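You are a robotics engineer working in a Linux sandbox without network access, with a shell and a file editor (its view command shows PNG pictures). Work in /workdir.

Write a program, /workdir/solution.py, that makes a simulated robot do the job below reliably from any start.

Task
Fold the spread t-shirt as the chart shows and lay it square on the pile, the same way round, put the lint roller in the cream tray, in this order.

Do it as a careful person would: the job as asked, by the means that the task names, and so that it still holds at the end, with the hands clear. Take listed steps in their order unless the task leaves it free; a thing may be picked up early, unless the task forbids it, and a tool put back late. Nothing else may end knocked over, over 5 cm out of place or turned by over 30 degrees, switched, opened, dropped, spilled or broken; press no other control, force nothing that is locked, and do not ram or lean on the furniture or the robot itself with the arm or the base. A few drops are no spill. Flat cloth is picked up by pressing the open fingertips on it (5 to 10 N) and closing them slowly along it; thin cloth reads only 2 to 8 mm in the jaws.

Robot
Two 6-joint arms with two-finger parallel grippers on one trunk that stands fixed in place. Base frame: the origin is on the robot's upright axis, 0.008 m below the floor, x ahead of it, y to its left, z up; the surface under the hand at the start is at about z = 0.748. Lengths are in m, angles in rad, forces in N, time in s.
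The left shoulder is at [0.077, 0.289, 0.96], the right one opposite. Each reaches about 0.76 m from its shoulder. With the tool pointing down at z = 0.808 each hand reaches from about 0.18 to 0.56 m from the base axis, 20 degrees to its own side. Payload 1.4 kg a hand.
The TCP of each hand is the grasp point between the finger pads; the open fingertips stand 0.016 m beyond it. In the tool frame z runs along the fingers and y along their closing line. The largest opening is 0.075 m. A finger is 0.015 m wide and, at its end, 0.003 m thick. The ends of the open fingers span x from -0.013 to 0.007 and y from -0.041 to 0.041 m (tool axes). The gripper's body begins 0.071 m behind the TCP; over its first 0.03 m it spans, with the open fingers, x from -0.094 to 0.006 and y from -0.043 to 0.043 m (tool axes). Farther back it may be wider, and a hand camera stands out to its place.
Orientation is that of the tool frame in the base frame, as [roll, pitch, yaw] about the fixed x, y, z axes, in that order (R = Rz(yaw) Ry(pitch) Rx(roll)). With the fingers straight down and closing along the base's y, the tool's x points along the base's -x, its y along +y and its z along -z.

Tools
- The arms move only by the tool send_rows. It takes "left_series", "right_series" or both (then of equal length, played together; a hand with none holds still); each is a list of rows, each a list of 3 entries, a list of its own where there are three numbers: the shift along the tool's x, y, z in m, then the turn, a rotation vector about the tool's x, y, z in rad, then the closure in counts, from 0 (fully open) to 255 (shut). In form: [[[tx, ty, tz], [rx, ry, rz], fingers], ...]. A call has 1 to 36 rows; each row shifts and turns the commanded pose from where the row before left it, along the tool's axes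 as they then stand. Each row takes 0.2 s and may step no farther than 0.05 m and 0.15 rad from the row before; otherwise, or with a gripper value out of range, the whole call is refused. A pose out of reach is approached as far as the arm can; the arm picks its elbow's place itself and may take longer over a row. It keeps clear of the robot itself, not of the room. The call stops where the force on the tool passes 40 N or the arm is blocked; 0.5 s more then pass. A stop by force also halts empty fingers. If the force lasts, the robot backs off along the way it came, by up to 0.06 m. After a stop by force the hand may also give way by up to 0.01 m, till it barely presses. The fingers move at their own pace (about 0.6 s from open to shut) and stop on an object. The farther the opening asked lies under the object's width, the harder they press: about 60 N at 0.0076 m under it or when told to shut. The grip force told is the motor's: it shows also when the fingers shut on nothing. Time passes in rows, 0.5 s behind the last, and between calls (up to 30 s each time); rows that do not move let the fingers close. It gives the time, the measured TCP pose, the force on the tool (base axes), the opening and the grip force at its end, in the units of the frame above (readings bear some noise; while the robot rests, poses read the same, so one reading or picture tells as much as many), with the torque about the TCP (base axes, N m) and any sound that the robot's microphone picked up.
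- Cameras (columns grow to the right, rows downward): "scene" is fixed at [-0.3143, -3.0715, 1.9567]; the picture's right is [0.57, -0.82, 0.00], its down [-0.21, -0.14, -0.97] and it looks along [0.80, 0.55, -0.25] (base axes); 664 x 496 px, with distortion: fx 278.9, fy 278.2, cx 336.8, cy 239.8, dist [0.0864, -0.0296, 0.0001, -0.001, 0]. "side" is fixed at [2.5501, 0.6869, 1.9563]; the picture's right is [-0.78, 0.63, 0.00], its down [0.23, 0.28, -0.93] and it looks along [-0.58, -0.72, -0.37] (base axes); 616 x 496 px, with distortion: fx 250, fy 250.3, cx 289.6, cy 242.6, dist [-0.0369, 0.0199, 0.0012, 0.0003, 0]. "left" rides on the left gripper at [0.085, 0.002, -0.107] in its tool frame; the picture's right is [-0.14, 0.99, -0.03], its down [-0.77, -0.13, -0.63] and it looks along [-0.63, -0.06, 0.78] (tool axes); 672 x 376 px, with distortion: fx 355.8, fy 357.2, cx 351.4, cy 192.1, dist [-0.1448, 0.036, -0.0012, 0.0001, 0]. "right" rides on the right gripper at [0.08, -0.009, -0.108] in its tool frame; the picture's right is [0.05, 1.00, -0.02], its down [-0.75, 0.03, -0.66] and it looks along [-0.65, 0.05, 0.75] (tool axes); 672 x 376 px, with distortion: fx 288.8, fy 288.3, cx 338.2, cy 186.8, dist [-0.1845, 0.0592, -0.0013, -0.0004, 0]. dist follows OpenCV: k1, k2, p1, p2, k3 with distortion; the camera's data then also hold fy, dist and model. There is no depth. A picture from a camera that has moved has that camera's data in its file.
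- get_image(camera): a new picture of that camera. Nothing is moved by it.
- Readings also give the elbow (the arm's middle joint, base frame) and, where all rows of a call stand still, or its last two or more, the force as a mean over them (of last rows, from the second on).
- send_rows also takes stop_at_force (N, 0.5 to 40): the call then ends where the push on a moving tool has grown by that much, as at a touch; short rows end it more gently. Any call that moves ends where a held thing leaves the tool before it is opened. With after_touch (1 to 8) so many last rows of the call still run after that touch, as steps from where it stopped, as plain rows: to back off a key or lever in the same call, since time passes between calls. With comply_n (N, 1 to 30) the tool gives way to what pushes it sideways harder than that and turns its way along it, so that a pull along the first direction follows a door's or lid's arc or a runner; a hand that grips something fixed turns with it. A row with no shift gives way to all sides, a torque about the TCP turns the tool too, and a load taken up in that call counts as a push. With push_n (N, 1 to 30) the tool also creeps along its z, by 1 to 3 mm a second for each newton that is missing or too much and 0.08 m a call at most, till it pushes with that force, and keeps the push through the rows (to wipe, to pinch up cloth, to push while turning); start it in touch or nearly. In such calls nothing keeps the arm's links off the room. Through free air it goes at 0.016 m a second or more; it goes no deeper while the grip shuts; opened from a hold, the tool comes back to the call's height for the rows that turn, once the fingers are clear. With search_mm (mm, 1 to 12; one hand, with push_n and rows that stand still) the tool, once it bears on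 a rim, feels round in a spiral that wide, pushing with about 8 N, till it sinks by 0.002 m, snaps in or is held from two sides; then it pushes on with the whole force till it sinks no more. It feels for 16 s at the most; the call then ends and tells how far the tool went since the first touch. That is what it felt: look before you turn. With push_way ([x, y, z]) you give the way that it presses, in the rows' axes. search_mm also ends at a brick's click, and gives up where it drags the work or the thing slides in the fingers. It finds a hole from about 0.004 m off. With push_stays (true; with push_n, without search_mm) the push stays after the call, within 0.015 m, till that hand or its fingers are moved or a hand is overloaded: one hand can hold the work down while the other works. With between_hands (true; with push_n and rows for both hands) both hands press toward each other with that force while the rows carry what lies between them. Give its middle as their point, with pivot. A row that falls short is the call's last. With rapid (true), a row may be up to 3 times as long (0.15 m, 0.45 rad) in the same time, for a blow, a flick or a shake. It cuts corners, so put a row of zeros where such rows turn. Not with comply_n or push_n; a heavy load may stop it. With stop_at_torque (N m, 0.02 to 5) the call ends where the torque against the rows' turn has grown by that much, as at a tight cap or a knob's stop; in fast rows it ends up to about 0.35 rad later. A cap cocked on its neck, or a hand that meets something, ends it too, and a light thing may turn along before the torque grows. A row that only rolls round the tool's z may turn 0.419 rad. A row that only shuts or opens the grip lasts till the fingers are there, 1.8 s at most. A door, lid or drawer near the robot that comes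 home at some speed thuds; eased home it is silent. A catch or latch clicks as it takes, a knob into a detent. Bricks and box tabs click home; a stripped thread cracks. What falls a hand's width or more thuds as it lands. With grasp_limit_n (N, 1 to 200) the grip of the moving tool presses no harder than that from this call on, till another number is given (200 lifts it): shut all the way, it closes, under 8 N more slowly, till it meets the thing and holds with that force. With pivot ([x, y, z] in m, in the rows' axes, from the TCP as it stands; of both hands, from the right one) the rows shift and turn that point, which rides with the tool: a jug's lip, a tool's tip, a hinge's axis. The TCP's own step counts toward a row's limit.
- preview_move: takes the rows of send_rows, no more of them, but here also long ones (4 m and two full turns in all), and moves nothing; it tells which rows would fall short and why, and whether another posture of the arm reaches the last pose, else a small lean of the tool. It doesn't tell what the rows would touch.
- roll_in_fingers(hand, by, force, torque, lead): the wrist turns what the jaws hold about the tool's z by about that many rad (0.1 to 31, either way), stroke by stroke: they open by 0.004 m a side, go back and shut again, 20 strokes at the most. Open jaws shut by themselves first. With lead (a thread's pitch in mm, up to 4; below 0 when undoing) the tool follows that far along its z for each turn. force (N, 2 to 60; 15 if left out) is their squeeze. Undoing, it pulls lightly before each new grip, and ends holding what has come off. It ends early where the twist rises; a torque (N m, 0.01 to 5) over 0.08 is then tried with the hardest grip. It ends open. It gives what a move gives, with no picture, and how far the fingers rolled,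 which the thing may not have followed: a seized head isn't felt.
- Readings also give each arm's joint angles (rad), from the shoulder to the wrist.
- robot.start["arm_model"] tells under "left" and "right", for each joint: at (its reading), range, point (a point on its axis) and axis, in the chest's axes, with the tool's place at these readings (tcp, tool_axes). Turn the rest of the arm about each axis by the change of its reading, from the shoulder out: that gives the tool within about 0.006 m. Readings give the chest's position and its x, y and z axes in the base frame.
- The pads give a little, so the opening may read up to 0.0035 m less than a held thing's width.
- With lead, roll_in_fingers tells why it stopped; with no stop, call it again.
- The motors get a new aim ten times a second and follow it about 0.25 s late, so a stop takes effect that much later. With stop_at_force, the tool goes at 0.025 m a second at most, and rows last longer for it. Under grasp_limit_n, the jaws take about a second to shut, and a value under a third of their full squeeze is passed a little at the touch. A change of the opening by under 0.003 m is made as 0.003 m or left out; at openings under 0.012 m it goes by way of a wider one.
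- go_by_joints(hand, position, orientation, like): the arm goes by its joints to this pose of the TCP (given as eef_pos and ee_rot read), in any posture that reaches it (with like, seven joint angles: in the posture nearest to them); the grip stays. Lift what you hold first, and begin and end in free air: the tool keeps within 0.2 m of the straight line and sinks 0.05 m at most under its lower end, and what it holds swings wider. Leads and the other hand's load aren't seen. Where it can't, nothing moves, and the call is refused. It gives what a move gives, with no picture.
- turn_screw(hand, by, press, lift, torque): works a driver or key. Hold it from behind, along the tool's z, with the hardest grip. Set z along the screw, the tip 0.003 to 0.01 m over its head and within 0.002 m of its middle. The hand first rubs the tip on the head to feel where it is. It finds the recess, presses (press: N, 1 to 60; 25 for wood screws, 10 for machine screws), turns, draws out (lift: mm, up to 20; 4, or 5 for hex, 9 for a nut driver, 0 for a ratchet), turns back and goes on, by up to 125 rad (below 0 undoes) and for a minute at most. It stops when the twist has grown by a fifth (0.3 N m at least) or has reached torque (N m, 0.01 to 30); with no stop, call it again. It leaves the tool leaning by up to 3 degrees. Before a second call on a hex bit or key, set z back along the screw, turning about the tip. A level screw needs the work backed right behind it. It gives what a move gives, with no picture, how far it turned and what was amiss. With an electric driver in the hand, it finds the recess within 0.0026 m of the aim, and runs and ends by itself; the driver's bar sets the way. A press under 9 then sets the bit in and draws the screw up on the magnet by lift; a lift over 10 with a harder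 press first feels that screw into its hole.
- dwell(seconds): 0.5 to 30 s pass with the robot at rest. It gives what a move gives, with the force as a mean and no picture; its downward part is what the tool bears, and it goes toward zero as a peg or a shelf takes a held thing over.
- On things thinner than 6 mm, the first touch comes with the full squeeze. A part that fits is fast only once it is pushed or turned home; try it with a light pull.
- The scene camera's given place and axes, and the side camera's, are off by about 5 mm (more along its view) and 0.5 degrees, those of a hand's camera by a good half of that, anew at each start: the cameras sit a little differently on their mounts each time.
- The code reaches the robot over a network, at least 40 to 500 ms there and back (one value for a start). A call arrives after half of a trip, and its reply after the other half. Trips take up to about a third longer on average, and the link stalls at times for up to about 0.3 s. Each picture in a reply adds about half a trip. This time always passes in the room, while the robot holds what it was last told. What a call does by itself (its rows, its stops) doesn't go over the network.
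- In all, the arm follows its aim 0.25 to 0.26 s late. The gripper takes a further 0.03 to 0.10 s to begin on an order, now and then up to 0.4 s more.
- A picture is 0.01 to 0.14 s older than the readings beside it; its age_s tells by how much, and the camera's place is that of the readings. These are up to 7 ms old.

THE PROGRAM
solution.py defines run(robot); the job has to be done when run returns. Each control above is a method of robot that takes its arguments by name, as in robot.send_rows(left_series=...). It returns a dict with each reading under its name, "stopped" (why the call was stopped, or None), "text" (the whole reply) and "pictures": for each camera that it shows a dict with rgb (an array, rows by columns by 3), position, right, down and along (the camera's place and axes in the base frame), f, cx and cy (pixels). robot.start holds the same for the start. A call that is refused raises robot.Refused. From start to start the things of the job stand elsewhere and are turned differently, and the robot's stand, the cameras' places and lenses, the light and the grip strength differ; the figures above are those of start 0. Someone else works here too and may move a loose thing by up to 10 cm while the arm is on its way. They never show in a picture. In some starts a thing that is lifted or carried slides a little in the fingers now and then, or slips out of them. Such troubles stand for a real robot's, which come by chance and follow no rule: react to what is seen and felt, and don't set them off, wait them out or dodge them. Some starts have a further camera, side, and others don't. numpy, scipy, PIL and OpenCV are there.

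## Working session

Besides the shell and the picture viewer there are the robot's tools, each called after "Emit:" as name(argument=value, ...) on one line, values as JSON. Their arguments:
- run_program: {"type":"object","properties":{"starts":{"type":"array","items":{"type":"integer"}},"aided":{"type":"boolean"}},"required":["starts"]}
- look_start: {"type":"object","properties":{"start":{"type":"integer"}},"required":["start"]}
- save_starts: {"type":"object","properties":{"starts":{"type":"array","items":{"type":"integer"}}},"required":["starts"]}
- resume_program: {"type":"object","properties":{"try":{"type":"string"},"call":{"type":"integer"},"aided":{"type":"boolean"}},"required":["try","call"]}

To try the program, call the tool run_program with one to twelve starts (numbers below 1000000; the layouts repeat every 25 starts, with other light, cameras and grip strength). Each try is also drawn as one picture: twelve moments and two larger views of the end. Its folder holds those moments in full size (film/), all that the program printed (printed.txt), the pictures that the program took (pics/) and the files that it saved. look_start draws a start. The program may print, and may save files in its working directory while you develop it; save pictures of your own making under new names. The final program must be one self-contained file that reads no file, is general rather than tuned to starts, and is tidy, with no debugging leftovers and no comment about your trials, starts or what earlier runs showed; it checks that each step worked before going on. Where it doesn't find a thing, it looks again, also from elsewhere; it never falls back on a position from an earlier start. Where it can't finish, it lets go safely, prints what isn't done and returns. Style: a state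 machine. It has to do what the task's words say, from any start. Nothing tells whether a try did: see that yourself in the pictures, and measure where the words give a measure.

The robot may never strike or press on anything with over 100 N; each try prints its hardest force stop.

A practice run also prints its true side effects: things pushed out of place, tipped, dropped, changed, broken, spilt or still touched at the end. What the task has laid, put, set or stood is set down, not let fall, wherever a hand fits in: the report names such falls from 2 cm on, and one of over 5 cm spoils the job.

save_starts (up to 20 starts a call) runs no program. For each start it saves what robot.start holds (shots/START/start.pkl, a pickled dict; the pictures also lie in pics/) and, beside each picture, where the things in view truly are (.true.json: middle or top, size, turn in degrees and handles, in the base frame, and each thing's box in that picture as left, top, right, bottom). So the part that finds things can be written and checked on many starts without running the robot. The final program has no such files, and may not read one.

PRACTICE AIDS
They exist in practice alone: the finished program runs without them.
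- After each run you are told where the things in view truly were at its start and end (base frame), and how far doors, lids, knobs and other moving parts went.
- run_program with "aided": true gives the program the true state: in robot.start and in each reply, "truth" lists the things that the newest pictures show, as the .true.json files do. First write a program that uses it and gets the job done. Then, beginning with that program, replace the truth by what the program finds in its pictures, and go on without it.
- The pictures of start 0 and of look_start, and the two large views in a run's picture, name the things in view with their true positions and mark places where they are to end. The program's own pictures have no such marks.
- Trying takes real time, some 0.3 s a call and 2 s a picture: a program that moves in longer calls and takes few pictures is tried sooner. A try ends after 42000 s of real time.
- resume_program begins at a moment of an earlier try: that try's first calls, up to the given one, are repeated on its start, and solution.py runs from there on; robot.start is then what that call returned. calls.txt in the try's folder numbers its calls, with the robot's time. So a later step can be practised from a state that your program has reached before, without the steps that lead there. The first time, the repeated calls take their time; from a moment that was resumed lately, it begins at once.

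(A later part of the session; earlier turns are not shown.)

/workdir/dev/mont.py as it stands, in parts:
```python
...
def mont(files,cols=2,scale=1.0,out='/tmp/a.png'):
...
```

Emit:
run_program(starts=[100,101,102,103,104,105,106,107,108,109,110,111])

```text
start 100: the program ran to its end; ended at 533 s after 330 calls; force stops 0; side effects: none; picture: runs/034_start100/film.png
truly, at the start (base frame, m): teal t-shirt middle [0.588, 0.255, 0.75], its own corners (two of the hem, then the upper outer ends) [[0.364, 0.431, 0.749], [0.35, 0.098, 0.75], [0.693, -0.001, 0.75], [0.713, 0.503, 0.75]], the middle of its top edge [0.791, 0.247, 0.749], 100% lying open; lint roller middle [0.413, -0.414, 0.768], turned -117.0 degrees; tee tray top [0.588, -0.28, 0.752], turned -91.0 degrees; folded teal t-shirt middle [0.389, -0.241, 0.797]; folded teal t-shirt middle [0.384, -0.238, 0.777]; folded teal t-shirt middle [0.388, -0.246, 0.757]; cream tray middle [0.588, -0.28, 0.763], turned -91.0 degrees
truly, at the end (base frame, m): teal t-shirt middle [0.364, -0.213, 0.809], its own corners (two of the hem, then the upper outer ends) [[0.393, -0.176, 0.812], [0.43, -0.262, 0.806], [0.423, -0.227, 0.815], [0.394, -0.257, 0.805]], the middle of its top edge [0.475, -0.279, 0.81], 30% lying open; lint roller middle [0.586, -0.293, 0.772], turned -1.0 degrees; tee tray top [0.588, -0.28, 0.752], turned -91.0 degrees; folded teal t-shirt middle [0.387, -0.238, 0.792]; folded teal t-shirt middle [0.384, -0.237, 0.774]; folded teal t-shirt middle [0.387, -0.245, 0.757]; cream tray middle [0.588, -0.28, 0.763], turned -91.0 degrees
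stack: the right hand hasn't got a proper hold
stack: the right hand hasn't got a proper hold
The shirt lies on the pile, within 20 mm of its edges.
The lint roller lies in the tray.

start 101: the program ran to its end; ended at 355 s after 264 calls; force stops 0; side effects: none; picture: runs/034_start101/film.png
truly, at the start (base frame, m): teal t-shirt middle [0.557, 0.176, 0.748], its own corners (two of the hem, then the upper outer ends) [[0.33, 0.348, 0.747], [0.322, 0.015, 0.748], [0.666, -0.078, 0.748], [0.673, 0.425, 0.747]], the middle of its top edge [0.76, 0.172, 0.747], 100% lying open; lint roller middle [0.457, -0.43, 0.764], turned -65.0 degrees; tee tray top [0.639, -0.344, 0.75], turned -94.0 degrees; folded teal t-shirt middle [0.457, -0.232, 0.795]; folded teal t-shirt middle [0.451, -0.231, 0.775]; folded teal t-shirt middle [0.457, -0.237, 0.755]; cream tray middle [0.639, -0.344, 0.76], turned -94.0 degrees
truly, at the end (base frame, m): teal t-shirt middle [0.446, -0.238, 0.811], its own corners (two of the hem, then the upper outer ends) [[0.546, -0.216, 0.809], [0.519, -0.296, 0.811], [0.495, -0.192, 0.815], [0.454, -0.304, 0.807]], the middle of its top edge [0.565, -0.242, 0.806], 28% lying open; lint roller middle [0.643, -0.361, 0.768], turned -7.0 degrees; tee tray top [0.635, -0.343, 0.75], turned -96.0 degrees; folded teal t-shirt middle [0.456, -0.232, 0.792]; folded teal t-shirt middle [0.451, -0.231, 0.773]; folded teal t-shirt middle [0.457, -0.237, 0.755]; cream tray middle [0.635, -0.343, 0.76], turned -96.0 degrees
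The shirt lies on the pile, within 11 mm of its edges.
The lint roller lies in the tray.

start 102: the program ran to its end; ended at 351 s after 261 calls; force stops 0; side effects: none; picture: runs/034_start102/film.png
truly, at the start (base frame, m): teal t-shirt middle [0.601, 0.214, 0.746], its own corners (two of the hem, then the upper outer ends) [[0.385, 0.4, 0.746], [0.355, 0.069, 0.746], [0.692, -0.048, 0.747], [0.738, 0.455, 0.747]], the middle of its top edge [0.803, 0.195, 0.746], 100% lying open; lint roller middle [0.42, -0.466, 0.763], turned -54.0 degrees; tee tray top [0.62, -0.314, 0.748], turned -76.0 degrees; folded teal t-shirt middle [0.408, -0.232, 0.794]; folded teal t-shirt middle [0.402, -0.232, 0.773]; folded teal t-shirt middle [0.409, -0.237, 0.754]; cream tray middle [0.62, -0.314, 0.76], turned -76.0 degrees
truly, at the end (base frame, m): teal t-shirt middle [0.391, -0.24, 0.81], its own corners (two of the hem, then the upper outer ends) [[0.453, -0.196, 0.806], [0.444, -0.24, 0.806], [0.444, -0.18, 0.821], [0.447, -0.268, 0.811]], the middle of its top edge [0.516, -0.239, 0.806], 27% lying open; lint roller middle [0.612, -0.31, 0.767], turned 12.0 degrees; tee tray top [0.62, -0.314, 0.748], turned -76.0 degrees; folded teal t-shirt middle [0.407, -0.233, 0.79]; folded teal t-shirt middle [0.402, -0.232, 0.772]; folded teal t-shirt middle [0.409, -0.237, 0.753]; cream tray middle [0.62, -0.314, 0.76], turned -76.0 degrees
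The shirt lies on the pile, within 15 mm of its edges.
The lint roller lies in the tray.

start 103: the program ran to its end; ended at 394 s after 293 calls; force stops 0; side effects: none; picture: runs/034_start103/film.png
truly, at the start (base frame, m): teal t-shirt middle [0.598, 0.209, 0.738], its own corners (two of the hem, then the upper outer ends) [[0.381, 0.394, 0.738], [0.353, 0.063, 0.738], [0.691, -0.052, 0.738], [0.733, 0.451, 0.739]], the middle of its top edge [0.8, 0.192, 0.737], 100% lying open; lint roller middle [0.441, -0.471, 0.756], turned -119.0 degrees; tee tray top [0.592, -0.354, 0.74], turned -105.0 degrees; small pepper jelly jar middle [0.299, -0.769, 0.763], turned -158.0 degrees; folded teal t-shirt middle [0.395, -0.242, 0.785]; folded teal t-shirt middle [0.389, -0.242, 0.765]; folded teal t-shirt middle [0.396, -0.247, 0.746]; small fig jam jar middle [0.394, -0.791, 0.763], turned -56.0 degrees
truly, at the end (base frame, m): teal t-shirt middle [0.383, -0.247, 0.801], its own corners (two of the hem, then the upper outer ends) [[0.472, -0.22, 0.795], [0.47, -0.311, 0.8], [0.435, -0.2, 0.815], [0.412, -0.289, 0.798]], the middle of its top edge [0.498, -0.231, 0.797], 26% lying open; lint roller middle [0.589, -0.36, 0.76], turned -14.0 degrees; tee tray top [0.592, -0.354, 0.74], turned -105.0 degrees; folded teal t-shirt middle [0.394, -0.242, 0.781]; folded teal t-shirt middle [0.389, -0.241, 0.763]; folded teal t-shirt middle [0.396, -0.247, 0.745]; cream tray middle [0.592, -0.354, 0.752], turned -105.0 degrees
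The shirt lies on the pile, within 7 mm of its edges.
lay_roller: stopped in row 5 (right hand): the held thing left the tool; the commanded pose is now the measured one
The lint roller lies in the tray.

start 104: the program ran to its end; ended at 347 s after 265 calls; force stops 0; side effects: none; picture: runs/034_start104/film.png
truly, at the start (base frame, m): teal t-shirt middle [0.507, 0.136, 0.74], its own corners (two of the hem, then the upper outer ends) [[0.287, 0.318, 0.739], [0.264, -0.015, 0.74], [0.604, -0.123, 0.74], [0.638, 0.38, 0.74]], the middle of its top edge [0.709, 0.122, 0.739], 100% lying open; lint roller middle [0.335, -0.498, 0.756], turned -141.0 degrees; tee tray top [0.548, -0.38, 0.741], turned -94.0 degrees; folded teal t-shirt middle [0.38, -0.229, 0.787]; folded teal t-shirt middle [0.374, -0.228, 0.767]; folded teal t-shirt middle [0.381, -0.234, 0.747]; cream tray middle [0.548, -0.38, 0.752], turned -94.0 degrees
truly, at the end (base frame, m): teal t-shirt middle [0.367, -0.225, 0.801], its own corners (two of the hem, then the upper outer ends) [[0.443, -0.199, 0.798], [0.453, -0.278, 0.794], [0.431, -0.176, 0.809], [0.392, -0.277, 0.802]], the middle of its top edge [0.489, -0.224, 0.799], 29% lying open; lint roller middle [0.532, -0.388, 0.76], turned -3.0 degrees; tee tray top [0.548, -0.38, 0.741], turned -94.0 degrees; folded teal t-shirt middle [0.379, -0.229, 0.782]; folded teal t-shirt middle [0.374, -0.228, 0.764]; folded teal t-shirt middle [0.38, -0.234, 0.746]; cream tray middle [0.548, -0.38, 0.752], turned -94.0 degrees; folding chart middle [0.703, -0.386, 0.87], turned -94.0 degrees
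The shirt lies on the pile, within 9 mm of its edges.
The lint roller lies in the tray.

start 105: the program ran to its end; ended at 446 s after 330 calls; force stops 0; side effects: none; picture: runs/034_start105/film.png
truly, at the start (base frame, m): teal t-shirt middle [0.49, 0.142, 0.749], its own corners (two of the hem, then the upper outer ends) [[0.261, 0.313, 0.748], [0.255, -0.02, 0.749], [0.6, -0.113, 0.749], [0.609, 0.392, 0.749]], the middle of its top edge [0.693, 0.138, 0.748], 100% lying open; lint roller middle [0.351, -0.447, 0.766], turned -79.0 degrees; tee tray top [0.564, -0.332, 0.751], turned -77.0 degrees; folded teal t-shirt middle [0.357, -0.245, 0.796]; folded teal t-shirt middle [0.351, -0.245, 0.776]; folded teal t-shirt middle [0.358, -0.25, 0.756]; cream tray middle [0.564, -0.332, 0.762], turned -77.0 degrees
truly, at the end (base frame, m): teal t-shirt middle [0.353, -0.234, 0.805], its own corners (two of the hem, then the upper outer ends) [[0.43, -0.188, 0.809], [0.462, -0.335, 0.813], [0.405, -0.166, 0.816], [0.387, -0.272, 0.804]], the middle of its top edge [0.466, -0.181, 0.807], 32% lying open; lint roller middle [0.575, -0.343, 0.771], turned 12.0 degrees; tee tray top [0.564, -0.332, 0.751], turned -77.0 degrees; folded teal t-shirt middle [0.355, -0.245, 0.788]; folded teal t-shirt middle [0.35, -0.245, 0.772]; folded teal t-shirt middle [0.358, -0.25, 0.755]; cream tray middle [0.564, -0.332, 0.762], turned -77.0 degrees
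stack: the right hand hasn't got a proper hold
stack: the right hand hasn't got a proper hold
The shirt lies on the pile, within 27 mm of its edges.
The lint roller lies in the tray.
Not done: fold the t-shirt and lay it square on the pile

start 106: the program ran to its end; ended at 396 s after 264 calls; force stops 0; side effects: none; picture: runs/034_start106/film.png
truly, at the start (base frame, m): teal t-shirt middle [0.461, 0.185, 0.75], its own corners (two of the hem, then the upper outer ends) [[0.189, 0.273, 0.749], [0.291, -0.044, 0.75], [0.647, -0.02, 0.751], [0.493, 0.461, 0.751]], the middle of its top edge [0.654, 0.247, 0.749], 100% lying open; lint roller middle [0.361, -0.44, 0.767], turned -58.0 degrees; tee tray top [0.562, -0.299, 0.752], turned -87.0 degrees; folded teal t-shirt middle [0.363, -0.248, 0.797]; folded teal t-shirt middle [0.357, -0.249, 0.777]; folded teal t-shirt middle [0.365, -0.252, 0.757]; cream tray middle [0.562, -0.299, 0.764], turned -87.0 degrees; folding chart middle [0.727, -0.33, 0.88], turned -86.0 degrees
truly, at the end (base frame, m): teal t-shirt middle [0.341, -0.258, 0.812], its own corners (two of the hem, then the upper outer ends) [[0.402, -0.18, 0.809], [0.442, -0.264, 0.808], [0.378, -0.196, 0.82], [0.392, -0.289, 0.814]], the middle of its top edge [0.455, -0.219, 0.809], 29% lying open; lint roller middle [0.558, -0.304, 0.771], turned 2.0 degrees; tee tray top [0.562, -0.299, 0.752], turned -87.0 degrees; folded teal t-shirt middle [0.362, -0.248, 0.793]; folded teal t-shirt middle [0.356, -0.249, 0.775]; folded teal t-shirt middle [0.365, -0.252, 0.757]; cream tray middle [0.562, -0.299, 0.764], turned -87.0 degrees; folding chart middle [0.727, -0.33, 0.88], turned -86.0 degrees
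The shirt lies on the pile, within 16 mm of its edges.
The lint roller lies in the tray.

start 107: the program ran to its end; ended at 343 s after 268 calls; force stops 0; side effects: none; picture: runs/034_start107/film.png
truly, at the start (base frame, m): teal t-shirt middle [0.518, 0.146, 0.751], its own corners (two of the hem, then the upper outer ends) [[0.326, 0.356, 0.751], [0.258, 0.03, 0.751], [0.579, -0.124, 0.752], [0.682, 0.369, 0.752]], the middle of its top edge [0.717, 0.104, 0.751], 100% lying open; lint roller middle [0.306, -0.452, 0.769], turned -91.0 degrees; tee tray top [0.497, -0.365, 0.753], turned -107.0 degrees; folded teal t-shirt middle [0.315, -0.294, 0.799]; folded teal t-shirt middle [0.309, -0.294, 0.778]; folded teal t-shirt middle [0.316, -0.299, 0.759]; small pepper jelly jar middle [0.226, -0.782, 0.779], turned -145.0 degrees; cream tray middle [0.497, -0.365, 0.764], turned -107.0 degrees; small fig jam jar middle [0.306, -0.842, 0.779], turned -57.0 degrees
truly, at the end (base frame, m): teal t-shirt middle [0.289, -0.299, 0.817], its own corners (two of the hem, then the upper outer ends) [[0.37, -0.246, 0.813], [0.372, -0.336, 0.81], [0.333, -0.24, 0.829], [0.34, -0.351, 0.82]], the middle of its top edge [0.41, -0.28, 0.811], 27% lying open; lint roller middle [0.495, -0.371, 0.773], turned -19.0 degrees; tee tray top [0.497, -0.365, 0.753], turned -107.0 degrees; folded teal t-shirt middle [0.314, -0.294, 0.796]; folded teal t-shirt middle [0.309, -0.294, 0.777]; folded teal t-shirt middle [0.316, -0.299, 0.758]; cream tray middle [0.497, -0.365, 0.764], turned -107.0 degrees; folding chart middle [0.721, -0.283, 0.882], turned -94.0 degrees
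The shirt lies on the pile, within 12 mm of its edges.
The lint roller lies in the tray.

start 108: the program ran to its end; ended at 343 s after 264 calls; force stops 0; side effects: none; picture: runs/034_start108/film.png
truly, at the start (base frame, m): teal t-shirt middle [0.492, 0.148, 0.743], its own corners (two of the hem, then the upper outer ends) [[0.245, 0.291, 0.743], [0.278, -0.04, 0.743], [0.63, -0.092, 0.744], [0.581, 0.41, 0.744]], the middle of its top edge [0.694, 0.168, 0.743], 100% lying open; lint roller middle [0.353, -0.529, 0.762], turned -93.0 degrees; tee tray top [0.529, -0.357, 0.745], turned -91.0 degrees; folded teal t-shirt middle [0.341, -0.313, 0.791]; folded teal t-shirt middle [0.336, -0.312, 0.77]; folded teal t-shirt middle [0.342, -0.318, 0.751]; cream tray middle [0.529, -0.357, 0.757], turned -91.0 degrees; folding chart middle [0.738, -0.314, 0.874], turned -86.0 degrees
truly, at the end (base frame, m): teal t-shirt middle [0.324, -0.312, 0.8], its own corners (two of the hem, then the upper outer ends) [[0.401, -0.284, 0.794], [0.401, -0.384, 0.796], [0.388, -0.267, 0.811], [0.345, -0.356, 0.804]], the middle of its top edge [0.436, -0.324, 0.803], 26% lying open; lint roller middle [0.527, -0.37, 0.766], turned -2.0 degrees; tee tray top [0.529, -0.357, 0.745], turned -91.0 degrees; folded teal t-shirt middle [0.336, -0.312, 0.782]; folded teal t-shirt middle [0.334, -0.312, 0.765]; folded teal t-shirt middle [0.342, -0.318, 0.749]; cream tray middle [0.529, -0.357, 0.757], turned -91.0 degrees
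The shirt lies on the pile, within 9 mm of its edges.
The lint roller lies in the tray.

start 109: the program ran to its end; ended at 352 s after 264 calls; force stops 0; side effects: none; picture: runs/034_start109/film.png
truly, at the start (base frame, m): teal t-shirt middle [0.447, 0.295, 0.743], its own corners (two of the hem, then the upper outer ends) [[0.17, 0.363, 0.743], [0.294, 0.054, 0.743], [0.647, 0.103, 0.744], [0.459, 0.572, 0.744]], the middle of its top edge [0.635, 0.37, 0.743], 100% lying open; lint roller middle [0.365, -0.348, 0.76], turned -66.0 degrees; tee tray top [0.541, -0.202, 0.745], turned -84.0 degrees; folded teal t-shirt middle [0.335, -0.158, 0.791]; folded teal t-shirt middle [0.33, -0.158, 0.771]; folded teal t-shirt middle [0.336, -0.163, 0.751]; cream tray middle [0.541, -0.202, 0.757], turned -84.0 degrees; folding chart middle [0.736, -0.218, 0.874], turned -77.0 degrees
truly, at the end (base frame, m): teal t-shirt middle [0.322, -0.156, 0.805], its own corners (two of the hem, then the upper outer ends) [[0.377, -0.144, 0.807], [0.421, -0.196, 0.805], [0.38, -0.107, 0.815], [0.345, -0.209, 0.804]], the middle of its top edge [0.435, -0.144, 0.802], 27% lying open; lint roller middle [0.547, -0.215, 0.764], turned 6.0 degrees; tee tray top [0.541, -0.202, 0.745], turned -84.0 degrees; folded teal t-shirt middle [0.334, -0.159, 0.785]; folded teal t-shirt middle [0.329, -0.158, 0.768]; folded teal t-shirt middle [0.336, -0.163, 0.75]; cream tray middle [0.541, -0.202, 0.757], turned -84.0 degrees; small fig jam jar middle [0.403, -0.653, 0.769], turned -22.0 degrees; small pepper jelly jar middle [0.323, -0.676, 0.769], turned -110.0 degrees
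The shirt lies on the pile, within 7 mm of its edges.
The lint roller lies in the tray.

start 110: the program ran to its end; ended at 359 s after 265 calls; force stops 0; side effects: none; picture: runs/034_start110/film.png
truly, at the start (base frame, m): teal t-shirt middle [0.538, 0.272, 0.745], its own corners (two of the hem, then the upper outer ends) [[0.287, 0.409, 0.744], [0.328, 0.079, 0.745], [0.682, 0.036, 0.745], [0.62, 0.537, 0.745]], the middle of its top edge [0.739, 0.297, 0.744], 100% lying open; lint roller middle [0.358, -0.396, 0.761], turned -115.0 degrees; tee tray top [0.603, -0.259, 0.746], turned -71.0 degrees; folded teal t-shirt middle [0.394, -0.17, 0.792]; folded teal t-shirt middle [0.388, -0.169, 0.772]; folded teal t-shirt middle [0.394, -0.175, 0.752]; cream tray middle [0.603, -0.259, 0.757], turned -71.0 degrees
truly, at the end (base frame, m): teal t-shirt middle [0.374, -0.178, 0.807], its own corners (two of the hem, then the upper outer ends) [[0.47, -0.144, 0.803], [0.45, -0.234, 0.804], [0.438, -0.142, 0.812], [0.404, -0.222, 0.809]], the middle of its top edge [0.494, -0.183, 0.804], 29% lying open; lint roller middle [0.605, -0.263, 0.765], turned 18.0 degrees; tee tray top [0.603, -0.259, 0.746], turned -71.0 degrees; folded teal t-shirt middle [0.393, -0.17, 0.787]; folded teal t-shirt middle [0.388, -0.169, 0.77]; folded teal t-shirt middle [0.394, -0.175, 0.751]; cream tray middle [0.603, -0.259, 0.757], turned -71.0 degrees
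The shirt lies on the pile, within 20 mm of its edges.
The lint roller lies in the tray.

start 111: the program ran to its end; ended at 432 s after 264 calls; force stops 0; side effects: none; picture: runs/034_start111/film.png
truly, at the start (base frame, m): teal t-shirt middle [0.549, 0.207, 0.735], its own corners (two of the hem, then the upper outer ends) [[0.292, 0.331, 0.734], [0.35, 0.003, 0.735], [0.706, -0.022, 0.735], [0.618, 0.475, 0.735]], the middle of its top edge [0.749, 0.242, 0.734], 100% lying open; lint roller middle [0.394, -0.411, 0.753], turned -90.0 degrees; tee tray top [0.614, -0.345, 0.736], turned -101.0 degrees; folded teal t-shirt middle [0.448, -0.208, 0.782]; folded teal t-shirt middle [0.442, -0.206, 0.762]; folded teal t-shirt middle [0.447, -0.213, 0.742]; cream tray middle [0.614, -0.345, 0.747], turned -101.0 degrees
truly, at the end (base frame, m): teal t-shirt middle [0.434, -0.205, 0.797], its own corners (two of the hem, then the upper outer ends) [[0.511, -0.189, 0.793], [0.521, -0.244, 0.792], [0.499, -0.178, 0.802], [0.452, -0.212, 0.793]], the middle of its top edge [0.553, -0.223, 0.794], 28% lying open; lint roller middle [0.614, -0.358, 0.757], turned -11.0 degrees; tee tray top [0.614, -0.345, 0.736], turned -101.0 degrees; folded teal t-shirt middle [0.447, -0.207, 0.778]; folded teal t-shirt middle [0.442, -0.206, 0.759]; folded teal t-shirt middle [0.447, -0.212, 0.741]; cream tray middle [0.614, -0.345, 0.747], turned -101.0 degrees
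The shirt lies on the pile, within 7 mm of its edges.
The lint roller lies in the tray.
```

```bash
cd /workdir && cp solution.py old/solution_034.py; ls runs/034_start100 runs/034_start100/film; ls runs/034_start100/pics | grep png | tr '\n' ' '; cat dev/mont.py; cat dev/lib.py | head -60
```

```text
runs/034_start100:
calls.txt
film
film.png
pics
printed.txt
solution.py

runs/034_start100/film:
00_0s.png
01_25s.png
02_53s.png
03_79s.png
04_106s.png
05_137s.png
06_169s.png
07_220s.png
08_278s.png
09_352s.png
10_438s.png
11_533s.png
000_left.png 000_right.png 000_scene.png 000_side.png 003_left.png 004_right.png 008_left.png 009_right.png 012_left.png 013_right.png 017_left.png 018_right.png 022_left.png 023_right.png 027_left.png 028_right.png 031_left.png 033_right.png 036_left.png 037_right.png 041_left.png 042_right.png 068_left.png 090_left.png 091_right.png 095_left.png 096_right.png 115_left.png 116_right.png 120_left.png 121_right.png 142_left.png 143_right.png 146_left.png 147_right.png 164_right.png 168_right.png 171_right.png 177_left.png 180_left.png 183_left.png 201_right.png 204_right.png 207_right.png 213_left.png 216_left.png 219_left.png 237_right.png 240_right.png 243_right.png 249_left.png 252_left.png 255_left.png 304_left.png 309_right.png 312_right.png 315_right.png 318_right.png 322_right.png 325_right.png 328_right.png 331_right.png 334_right.png 337_right.png 340_right.png 347_right.png 356_right.png 359_right.png 363_right.png 364_right.png 367_right.png 370_right.png import sys,glob,os
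from PIL import Image,ImageDraw
def mont(files,cols=2,scale=1.0,out='/tmp/a.png'):
    ims=[]
    for f in files:
        im=Image.open(f).convert('RGB')
        b=os.path.basename(f)
        if b.endswith(('_left.png','_right.png')) and '/pics/' in f: im=im.rotate(180)
        if os.environ.get('CROP') and im.height>400: im=im.crop(tuple(int(v*w) for v,w in zip(map(float,os.environ['CROP'].split(',')),im.size*2)))
        b=f.split('/')[1].split('start')[-1]+' '+b
        im=im.resize((int(im.width*scale),int(im.height*scale)),Image.LANCZOS)
        d=ImageDraw.Draw(im); d.rectangle((0,0,6*len(b),11),fill='black'); d.text((1,0),b[:-4],fill='yellow'); ims.append(im)
    w=max(i.width for i in ims);h=max(i.height for i in ims)
    M=Image.new('RGB',(w*cols,h*((len(ims)+cols-1)//cols)))
    for k,i in enumerate(ims): M.paste(i,(k%cols*w,k//cols*h))
    M.save(out)
if __name__=='__main__':
    mont(sys.argv[3:],int(sys.argv[1]),float(sys.argv[2]))
import glob,os,sys
os.environ['OMP_NUM_THREADS']='1'
os.chdir('/tmp')
for f in sorted(glob.glob('/workdir/src/*.py'))+['/workdir/dev/harness.py']: exec(compile(open(f).read(),f,'exec'))
LOG=sys.stdout
from PIL import Image
np.set_printoptions(suppress=True,precision=3,linewidth=200)
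def sheet(ims,cols):
    ims=list(ims); h=max(i.shape[0] for i in ims); w=max(i.shape[1] for i in ims); M=np.zeros((h*-(-len(ims)//cols),w*cols,3),np.uint8)
    for k,i in enumerate(ims): M[k//cols*h:k//cols*h+i.shape[0],k%cols*w:k%cols*w+i.shape[1]]=i
    Image.fromarray(M).save('/tmp/a.png')
```

View /workdir/runs/034_start105/film.png

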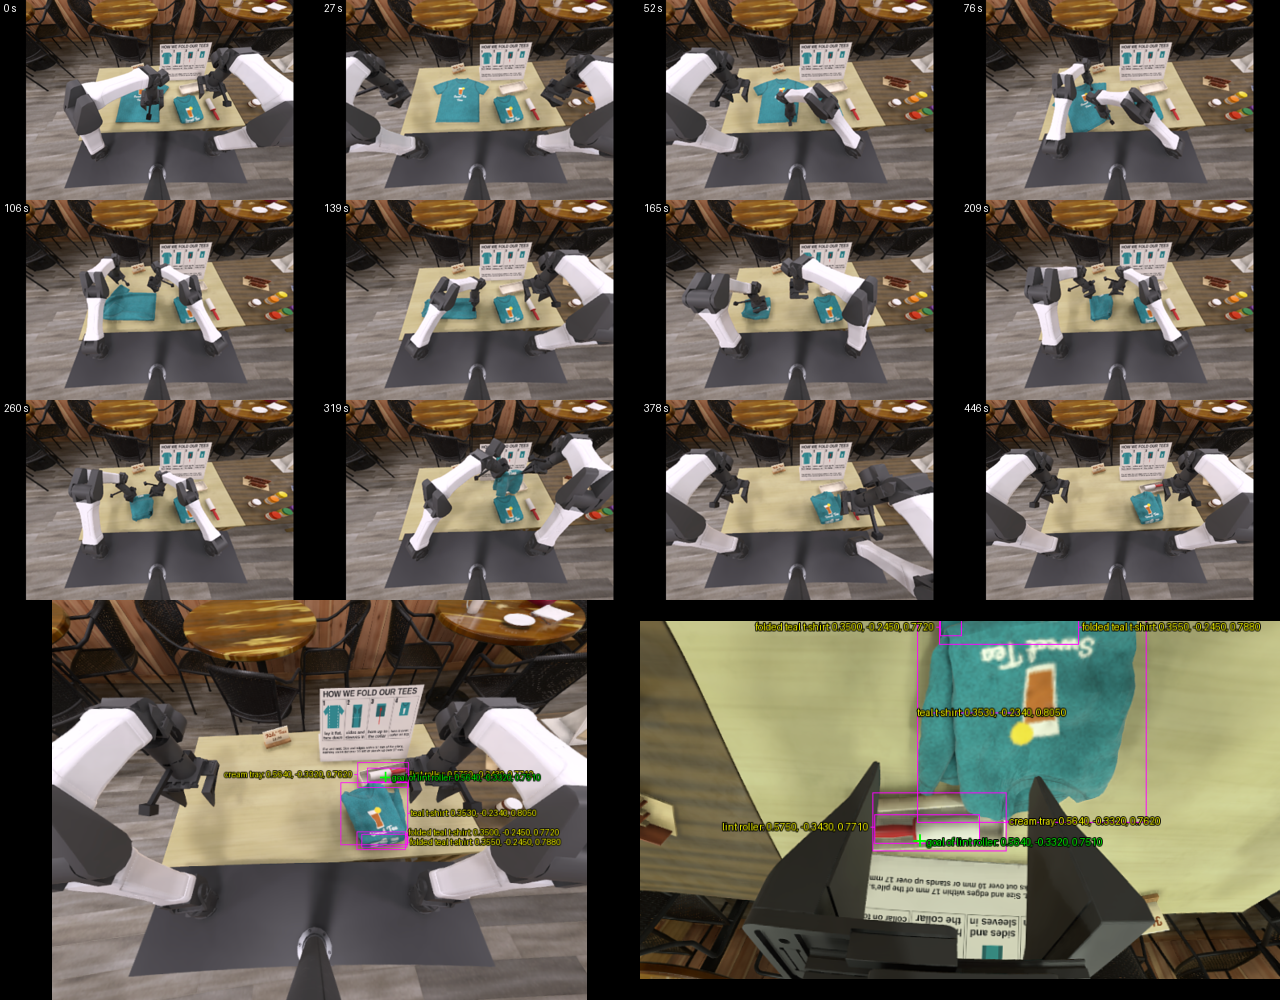

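```bash
cd /workdir && cat > dev/fin.py <<'EOF'
import sys,glob,os
sys.path.insert(0,'/workdir/dev')
from mont import mont
def pics(r): return sorted(glob.glob(r+'/pics/*_left.png')+glob.glob(r+'/pics/*_right.png'))
def final(r,k=2):
    p=pics(r); i=max(n for n,f in enumerate(p) if f.endswith('left.png')); return p[min(i+k,len(p)-1)]
if __name__=='__main__':
    k=int(sys.argv[2]) if len(sys.argv)>2 else 2
    mont([final(r,k) for r in sorted(glob.glob('runs/%s_*'%sys.argv[1]))],3,0.8)
EOF
python3 dev/fin.py 034
```

```text
(no output)
```

View /tmp/a.png

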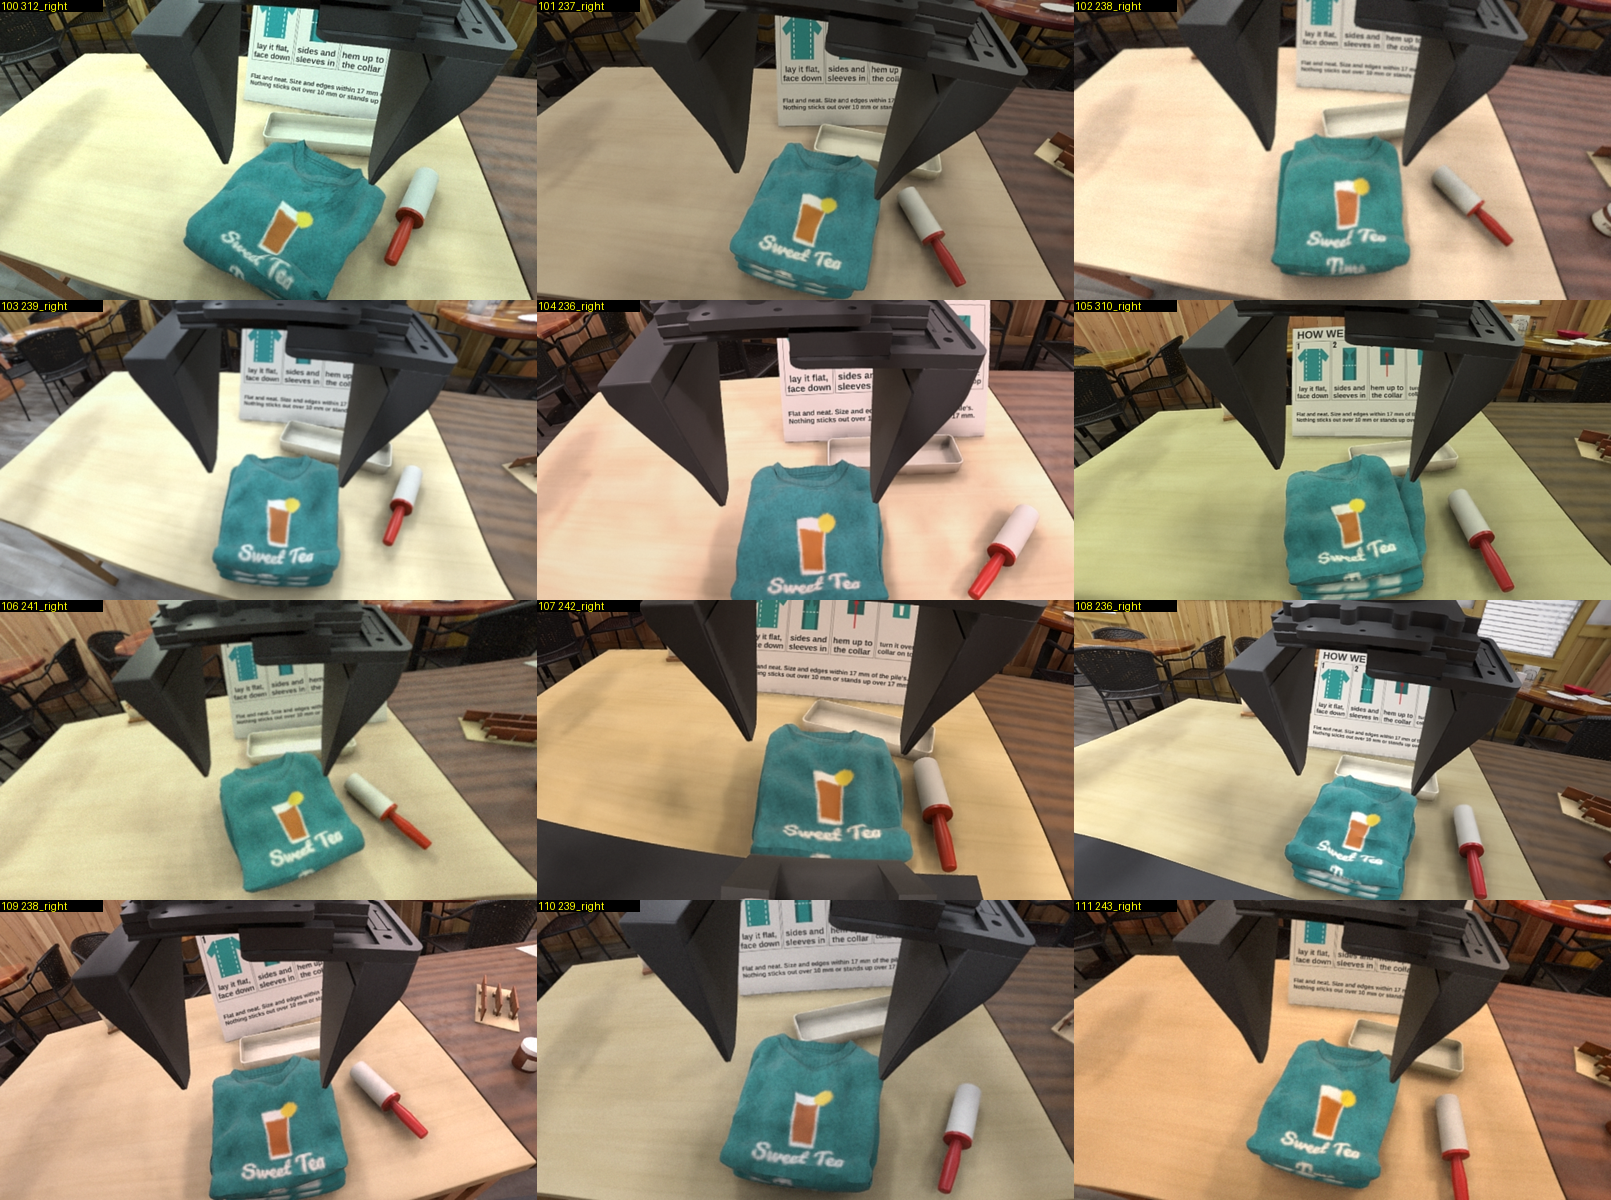

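```bash
cd /workdir && sed -n '180,196p' runs/034_start105/calls.txt | cut -c1-260; ls runs/034_start105/pics | grep png | sed -n '30,70p' | tr '\n' ' '; cat runs/034_start105/pics/$(ls runs/034_start105/pics | grep json | sed -n 40p) | head -c 700; cat dev/harness.py
```

```text
180 242.7 s send_rows
181 242.8 s get_image
182 243.0 s preview_move
183 246.4 s send_rows
184 246.5 s get_image
185 246.7 s preview_move
186 250.2 s send_rows
187 250.2 s get_image
188 250.5 s preview_move
189 255.4 s send_rows
190 255.6 s preview_move
191 257.9 s send_rows
192 258.0 s preview_move
193 259.7 s send_rows
194 261.1 s send_rows
195 261.2 s preview_move
196 262.4 s send_rows
115_left.png 116_right.png 137_left.png 138_right.png 142_left.png 143_right.png 160_right.png 164_right.png 167_right.png 173_left.png 176_left.png 179_left.png 197_right.png 201_right.png 204_right.png 209_left.png 213_left.png 216_left.png 234_right.png 237_right.png 240_right.png 246_left.png 249_left.png 252_left.png 301_left.png 306_right.png 310_right.png 313_right.png 316_right.png 319_right.png 322_right.png 325_right.png 329_right.png 332_right.png 335_right.png 338_right.png 344_right.png 354_right.png 357_right.png 360_right.png 361_right.png {"position": [0.232, 0.1612, 1.107], "right": [0.2943, 0.9552, 0.0299], "down": [0.8033, -0.2642, 0.5338], "along": [0.5178, -0.1331, -0.8451], "f": 348.1, "cx": 323.2, "cy": 183.7, "fy": 348.1, "dist": [-0.2, 0.043, 0.001, -0.0024, 0], "model": "radial", "age_s": 0.09}
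import pickle, os, time
LOG=open('log.txt','w')
def say(*a):
    print(*[np.round(x,4).tolist() if isinstance(x,np.ndarray) else round(float(x),4) if isinstance(x,(float,np.floating)) else x for x in a],file=LOG,flush=True)
class Spy:
    def __init__(s,robot,n=0): s.r=robot; s.start=robot.start; s.n=n; s.Refused=robot.Refused; s.truth=robot.start.get('truth'); s.last=robot.start
    def __getattr__(s,k):
        if k.startswith('__'): raise AttributeError(k)
        def f(**a):
            r=getattr(s.r,k)(**a); s.n+=1
            if k=='preview_move': return r
            if r.get('truth'): s.truth=r['truth']
            if 't' in r:
                s.last=r
                x=[l for l in r['text'].split('\n') if not l.startswith(('t:','left_','right_','chest','head pan','left joints allow','right joints allow'))]
                if x: say('   !! call',s.n,x,{k:float(np.abs([w[:2] for w in v]).max()) for k,v in a.items() if k.endswith('series')})
            return r
        return f
def plain(o,memo):
    if isinstance(o,Spy): return None
    if isinstance(o,dict): return {k:plain(v,memo) for k,v in o.items()}
    if isinstance(o,(list,tuple)): return type(o)(plain(v,memo) for v in o)
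    if hasattr(o,'__dict__') and type(o).__name__ in globals():
        if id(o) not in memo:
            memo[id(o)]=d={'__cls':type(o).__name__}; d.update(plain({k:v for k,v in vars(o).items() if k!='paints'},memo))
        return memo[id(o)]
    return o
def unplain(o,memo):
    if isinstance(o,dict) and '__cls' in o:
        if id(o) not in memo:
            c=globals()[o['__cls']]; memo[id(o)]=x=c.__new__(c); x.__dict__.update({k:unplain(v,memo) for k,v in o.items() if k!='__cls'}); c is View and x.__dict__.update(paints={})
        return memo[id(o)]
    if isinstance(o,dict): return {k:unplain(v,memo) for k,v in o.items()}
    if isinstance(o,(list,tuple)): return type(o)(unplain(v,memo) for v in o)
    return o
def dump(name,o): pickle.dump(plain(o,{}),open(name+'.pkl','wb'))
def undump(path): return unplain(pickle.load(open(path,'rb')),{})
def resume(robot,path):
    d=undump('/workdir/runs/'+path+'.pkl'); robot=Spy(robot,d['n']); d['rig'].robot=robot; d['rig'].free_air=.88; d['rig'].take_goals() if not hasattr(d['rig'].goal['left'],'lean') else 0; [a.low.__setitem__(2,.5) for a in d['rig'].arms.values()]; return robot,d
def shirt_truth(t): return [o for o in t if o['name']=='teal t-shirt'][0]
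def snap(robot,cam,name):
    from PIL import Image
    im=robot.get_image(camera=cam)['pictures'][cam]['rgb']
    Image.fromarray(im[::-1,::-1] if cam in HANDS else im).save(f's{robot.n:03d}_{name}.png')
def run(robot):
    import traceback
    try: main(robot)
    except Exception as e: say('EXC',[(f.name,f.lineno) for f in traceback.extract_tb(e.__traceback__)][1:],repr(e))
def corners(robot):
    t=shirt_truth(robot.truth); return np.array(t['own_corners']+[t['neck']])[:,:2]
def save(robot,name,**k): dump(name,dict(n=robot.n,truth=robot.truth,**k)); say('saved',name,robot.n)
import re
START=int((re.findall(r'start(\d+)',os.getcwd()) or [0])[0])
def brief(robot):
    try: t=shirt_truth(robot.truth); say(t['own_corners'],t['neck'],t['lies_open'],t['top_z'])
    except Exception as e: say([ (t['name'],t) for t in robot.truth if 'shirt' in t['name'] and 'sign' not in t['name']][:1])

def mosaic(views,c,r,step):
    n=int(2*r/step); g=np.array(c[:2])-r+step*np.indices((n,n)).transpose(1,2,0); P=np.dstack([g,np.full((n,n),c[2])]); S=0;Wt=1e-12
    for v in views:
        im,ok=v.sample(v.rgb,P); w=(ok*((v.p[2]-c[2])/np.linalg.norm(P-v.p,axis=2))**24)[...,None]; S=S+w*im; Wt=Wt+w
    return (S/Wt).astype(np.uint8),g
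def drawn(views,c,r,top=None,polys=(),marks=(),step=.002):
    im,g=mosaic(views,c,r,step)
    px=lambda p:np.rint((np.array(p)[...,:2]-g[0,0])/step)[...,::-1].astype(np.int32).copy()
    if top is not None:
        m=(top.read(top.value*top.seen,g)>.5).astype(np.uint8); im[(m-cv2.erode(m,disc(1)))>0]=(0,0,255)
    for p in polys: cv2.polylines(im,[px(p)],True,(255,0,0),1)
    for p in marks: cv2.drawMarker(im,tuple(px(p).tolist()),(255,255,0),0,6)
    return im[::-1,::-1]
def keep(robot,name,im):
    from PIL import Image
    Image.fromarray(np.ascontiguousarray(im)).save(f's{robot.n:03d}_{name}.png')
def grips(rig,name,poses=None): say(name,[(h,rig.arms[h].opening,np.round(1e3*(rig.tip(h)-P.tip),1).tolist()) for h,P in (poses or rig.goal).items()])

def wrap_after(owner,name,after):
    get=(lambda:owner[name]) if isinstance(owner,dict) else (lambda:getattr(owner,name)); f=get()
    def g(*a,**k):
        r=f(*a,**k); after(r,*a,**k); return r
    owner.__setitem__(name,g) if isinstance(owner,dict) else setattr(owner,name,g)
STATE=['']
TOUCH=[]
def instrument(robot):
    def init(r,self,views,centre,reach,*a,**k): DEV[id(self)]=(views,centre,reach)
    DEV={}
    wrap_after(TopView,'__init__',init)
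    def fit(r,self,shape,*a,**k):
        F,s,q=r; say(' fit',shape.__name__[:4],F.origin.round(3),round(np.degrees(F.heading)),s.round(3),round(q,2)); V,c,reach=DEV[id(self)]
        P=F.at(*shape(*s).T); m=(P.min(0)+P.max(0))/2; rr=max(np.ptp(P,axis=0).max()/2+.035,.13)
        keep(robot,STATE[0]+'-'+shape.__name__[:4],drawn(V,at_height(m,c[2]),rr,None,[P],step=rr/170))
    wrap_after(TopView,'fit',fit)
    wrap_after(TopView,'surplus',lambda r,*a:r>1e-4 and say(' surplus',round(r*1e4)))
    shut0=Rig.shut
    def shut(self,hands,f):
        TOUCH.extend((STATE[0],h,self.arms[h].joints,self.arms[h].aim_joints,self.goal[h].tip) for h in hands); dump('touch',TOUCH); shut0(self,hands,f)
        say(' shut',*[f"{h[0]}{1e3*self.arms[h].opening:.1f}{np.round(1e3*(self.tip(h)-self.goal[h].tip)).astype(int).tolist()}" for h in hands])
    Rig.shut=shut
    wrap_after(Job,'look_at',lambda r,self,*a,**k:dump(f'v{robot.n:03d}_{STATE[0]}',dict(views=r,table=self.table,truth=robot.truth)))
    wrap_after(TopView,'confirms',lambda r,*a:say(' confirms',round(r,2)))
    wrap_after(Rig,'allowed',lambda r,*a:r or say(' G'))
def drive(robot,job,state,until=None):
    while state and state!=until:
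        STATE[0]=state; job.visits[state]+=1; say(state,robot.n)
        if job.visits[state]>(8 if state=='inspect' else 3): raise Trouble('too often')
        if 'before' in globals(): before(state,job.visits[state])
        try: state=getattr(job,state)()
        except (Trouble,robot.Refused) as e:
            say(' RETRY',repr(e)); job.put_down(); state=FALLBACK[state]
        if STATE[0]=='survey': dump('survey',dict(views=job.overview,table=job.table,truth=robot.start.get('truth'),truth2=robot.truth))
        if state:
            o,job.overview=job.overview,None; dump(f'at{robot.n:03d}_'+state,dict(n=robot.n,job=job,rig=job.rig,truth=robot.truth)); job.overview=o
def verdict(truth,heading):
    t=shirt_truth(truth); P=sorted([o for o in truth if o['name']=='folded teal t-shirt'],key=lambda o:o['top_z'])
    F=Frame(P[-1]['centre'],heading); box=lambda o:(lambda c:np.r_[c.min(0),c.max(0)][[0,2,1,3]])(F.of(np.array(o['corners'])))
    mm=lambda v:np.rint(1e3*np.array(v)).astype(int).tolist()
    b=box(t); return f"near/far/right/left {mm(b-box(P[-1]))} centre {mm(F.of(t['centre']))} neck {mm(F.of(t['neck'])[1]-b[2:].mean())} top {mm(t['top_z']-P[-1]['top_z'])} mean {mm(t['centre'][2]-P[-1]['centre'][2])} n{len(P)}"
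```

```bash
cd /workdir && python3 dev/mont.py 4 0.6 runs/034_start105/pics/{137_left,142_left,176_left,179_left,213_left,216_left,249_left,252_left}.png runs/034_start100/pics/{142_left,146_left,180_left,183_left,216_left,219_left,252_left,255_left}.png; grep -h -A6 '^stack' runs/03[0-3]_*/log.txt runs/02[6-9]_*/log.txt | grep shut | awk '{print $2,$3}' | head -60 | paste - - -
```

```text
l6.8[-4, 2,	l7.5[1, 0,	l7.6[-2, 3,
l7.0[-3, 0,	l7.6[-4, 1,	l8.7[1, -3,
l7.4[-3, -1,	l9.0[-4, 0,	l8.5[-2, -1,
l7.3[-6, 1,	l7.7[-3, 0,	l8.7[-3, -1,
l7.3[-2, 1,	l8.8[-1, -1,	l6.7[-2, -1,
l6.3[-2, 1,	l7.2[-2, 0,	l6.5[-2, -2,
l8.6[-1, 1,	l8.4[-4, 1,	l8.4[0, 2,
l7.2[-3, 2,	l6.4[-2, 0,	l7.7[-5, 2,
l7.5[-5, 3,	l7.5[-4, -1,	l7.0[-6, 0,
l6.7[-5, 0,	l7.6[-2, 3,	l7.8[-4, 2,
```

View /tmp/a.png

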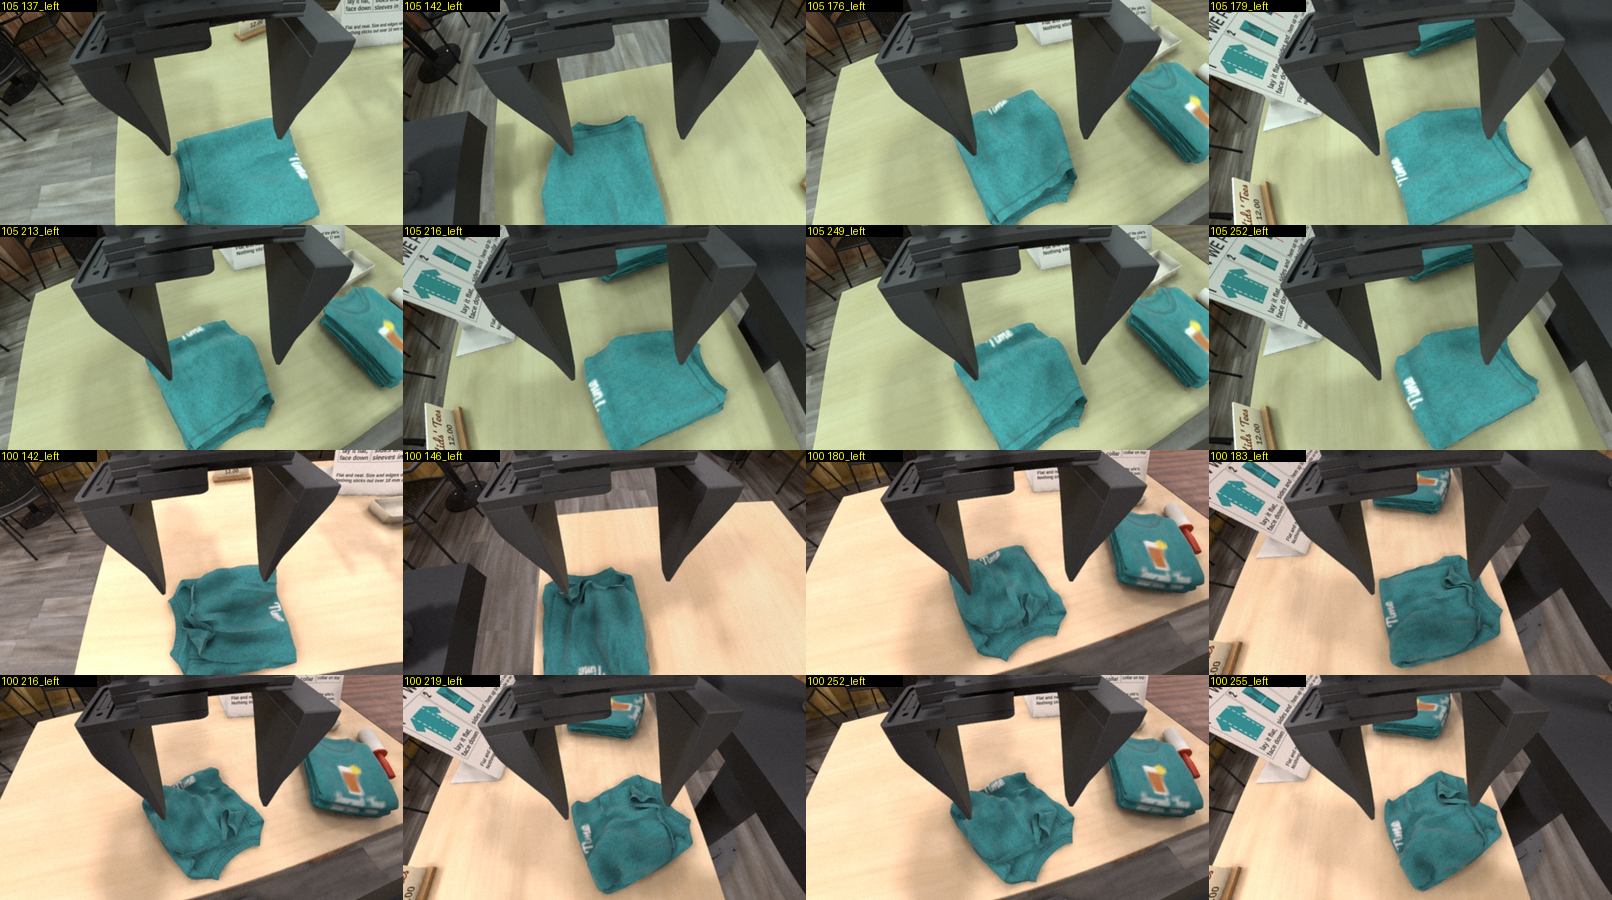

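```bash
cd /workdir && for r in runs/03[0-3]_* runs/02[6-9]_*; do x=$(grep -h -A8 '^stack' $r/log.txt | grep shut | sed 's/ shut //; s/, /,/g' | head -1); [ -n "$x" ] && echo "${r#runs/} $x"; done | sed 's/_start/:/' | paste - - ; python3 dev/mont.py 4 0.6 runs/034_start100/pics/{090_left,091_right,095_left,096_right,115_left,116_right,120_left,121_right}.png
```

```text
033:75 l6.8[-4,2,1] r5.8[-2,-3,-1]	033:78 l7.5[1,0,1] r6.8[-1,3,-1]
033:80 l7.6[-2,3,-1] r6.2[5,-7,-4]	033:81 l7.0[-3,0,0] r8.4[-2,2,1]
033:82 l7.6[-4,1,-1] r7.6[1,-2,-1]	033:84 l8.7[1,-3,1] r6.6[1,2,1]
033:85 l7.4[-3,-1,0] r7.1[2,2,1]	033:86 l9.0[-4,0,3] r6.4[0,-2,0]
033:89 l8.5[-2,-1,3] r7.8[-2,1,-1]	033:95 l7.3[-6,1,-2] r7.5[-1,-3,-2]
033:97 l7.7[-3,0,0] r7.5[-3,-3,-4]	026:1 l8.7[-3,-1,3]t0.4 r6.7[0,-4,-2]t0.6
026:21 l7.3[-2,1,2]t0.4 r7.7[-3,-2,-2]t-0.1	026:5 l8.8[-1,-1,1]t0.7 r4.6[0,6,9]t1.1
026:6 l6.7[-2,-1,1]t0.8 r6.3[-3,-1,-2]t0.6	026:7 l6.3[-2,1,-1]t0.2 r8.4[-1,-4,-3]t0.7
026:9 l7.2[-2,0,-2]t0.6 r7.7[2,-1,1]t0.6	028:50 l6.5[-2,-2,0] r6.5[0,1,0]
028:51 l8.6[-1,1,2] r6.8[0,-1,0]	028:52 l8.4[-4,1,-1] r7.8[-1,-1,-3]
028:54 l8.4[0,2,0] r7.0[-2,1,-1]	028:55 l7.2[-3,2,0] r6.3[-1,0,4]
028:57 l6.4[-2,0,1] r7.3[0,-3,-2]	028:58 l7.7[-5,2,0] r5.1[1,0,0]
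028:64 l7.5[-4,-1,1] r7.8[1,-3,-1]	028:66 l7.0[-6,0,2] r6.6[-7,-1,-2]
028:70 l6.7[-5,0,-1] r7.1[-2,-2,-1]	028:71 l7.6[-2,3,0] r7.6[0,-2,-1]
028:73 l7.8[-4,2,-1] r7.7[0,-4,-5]	
```

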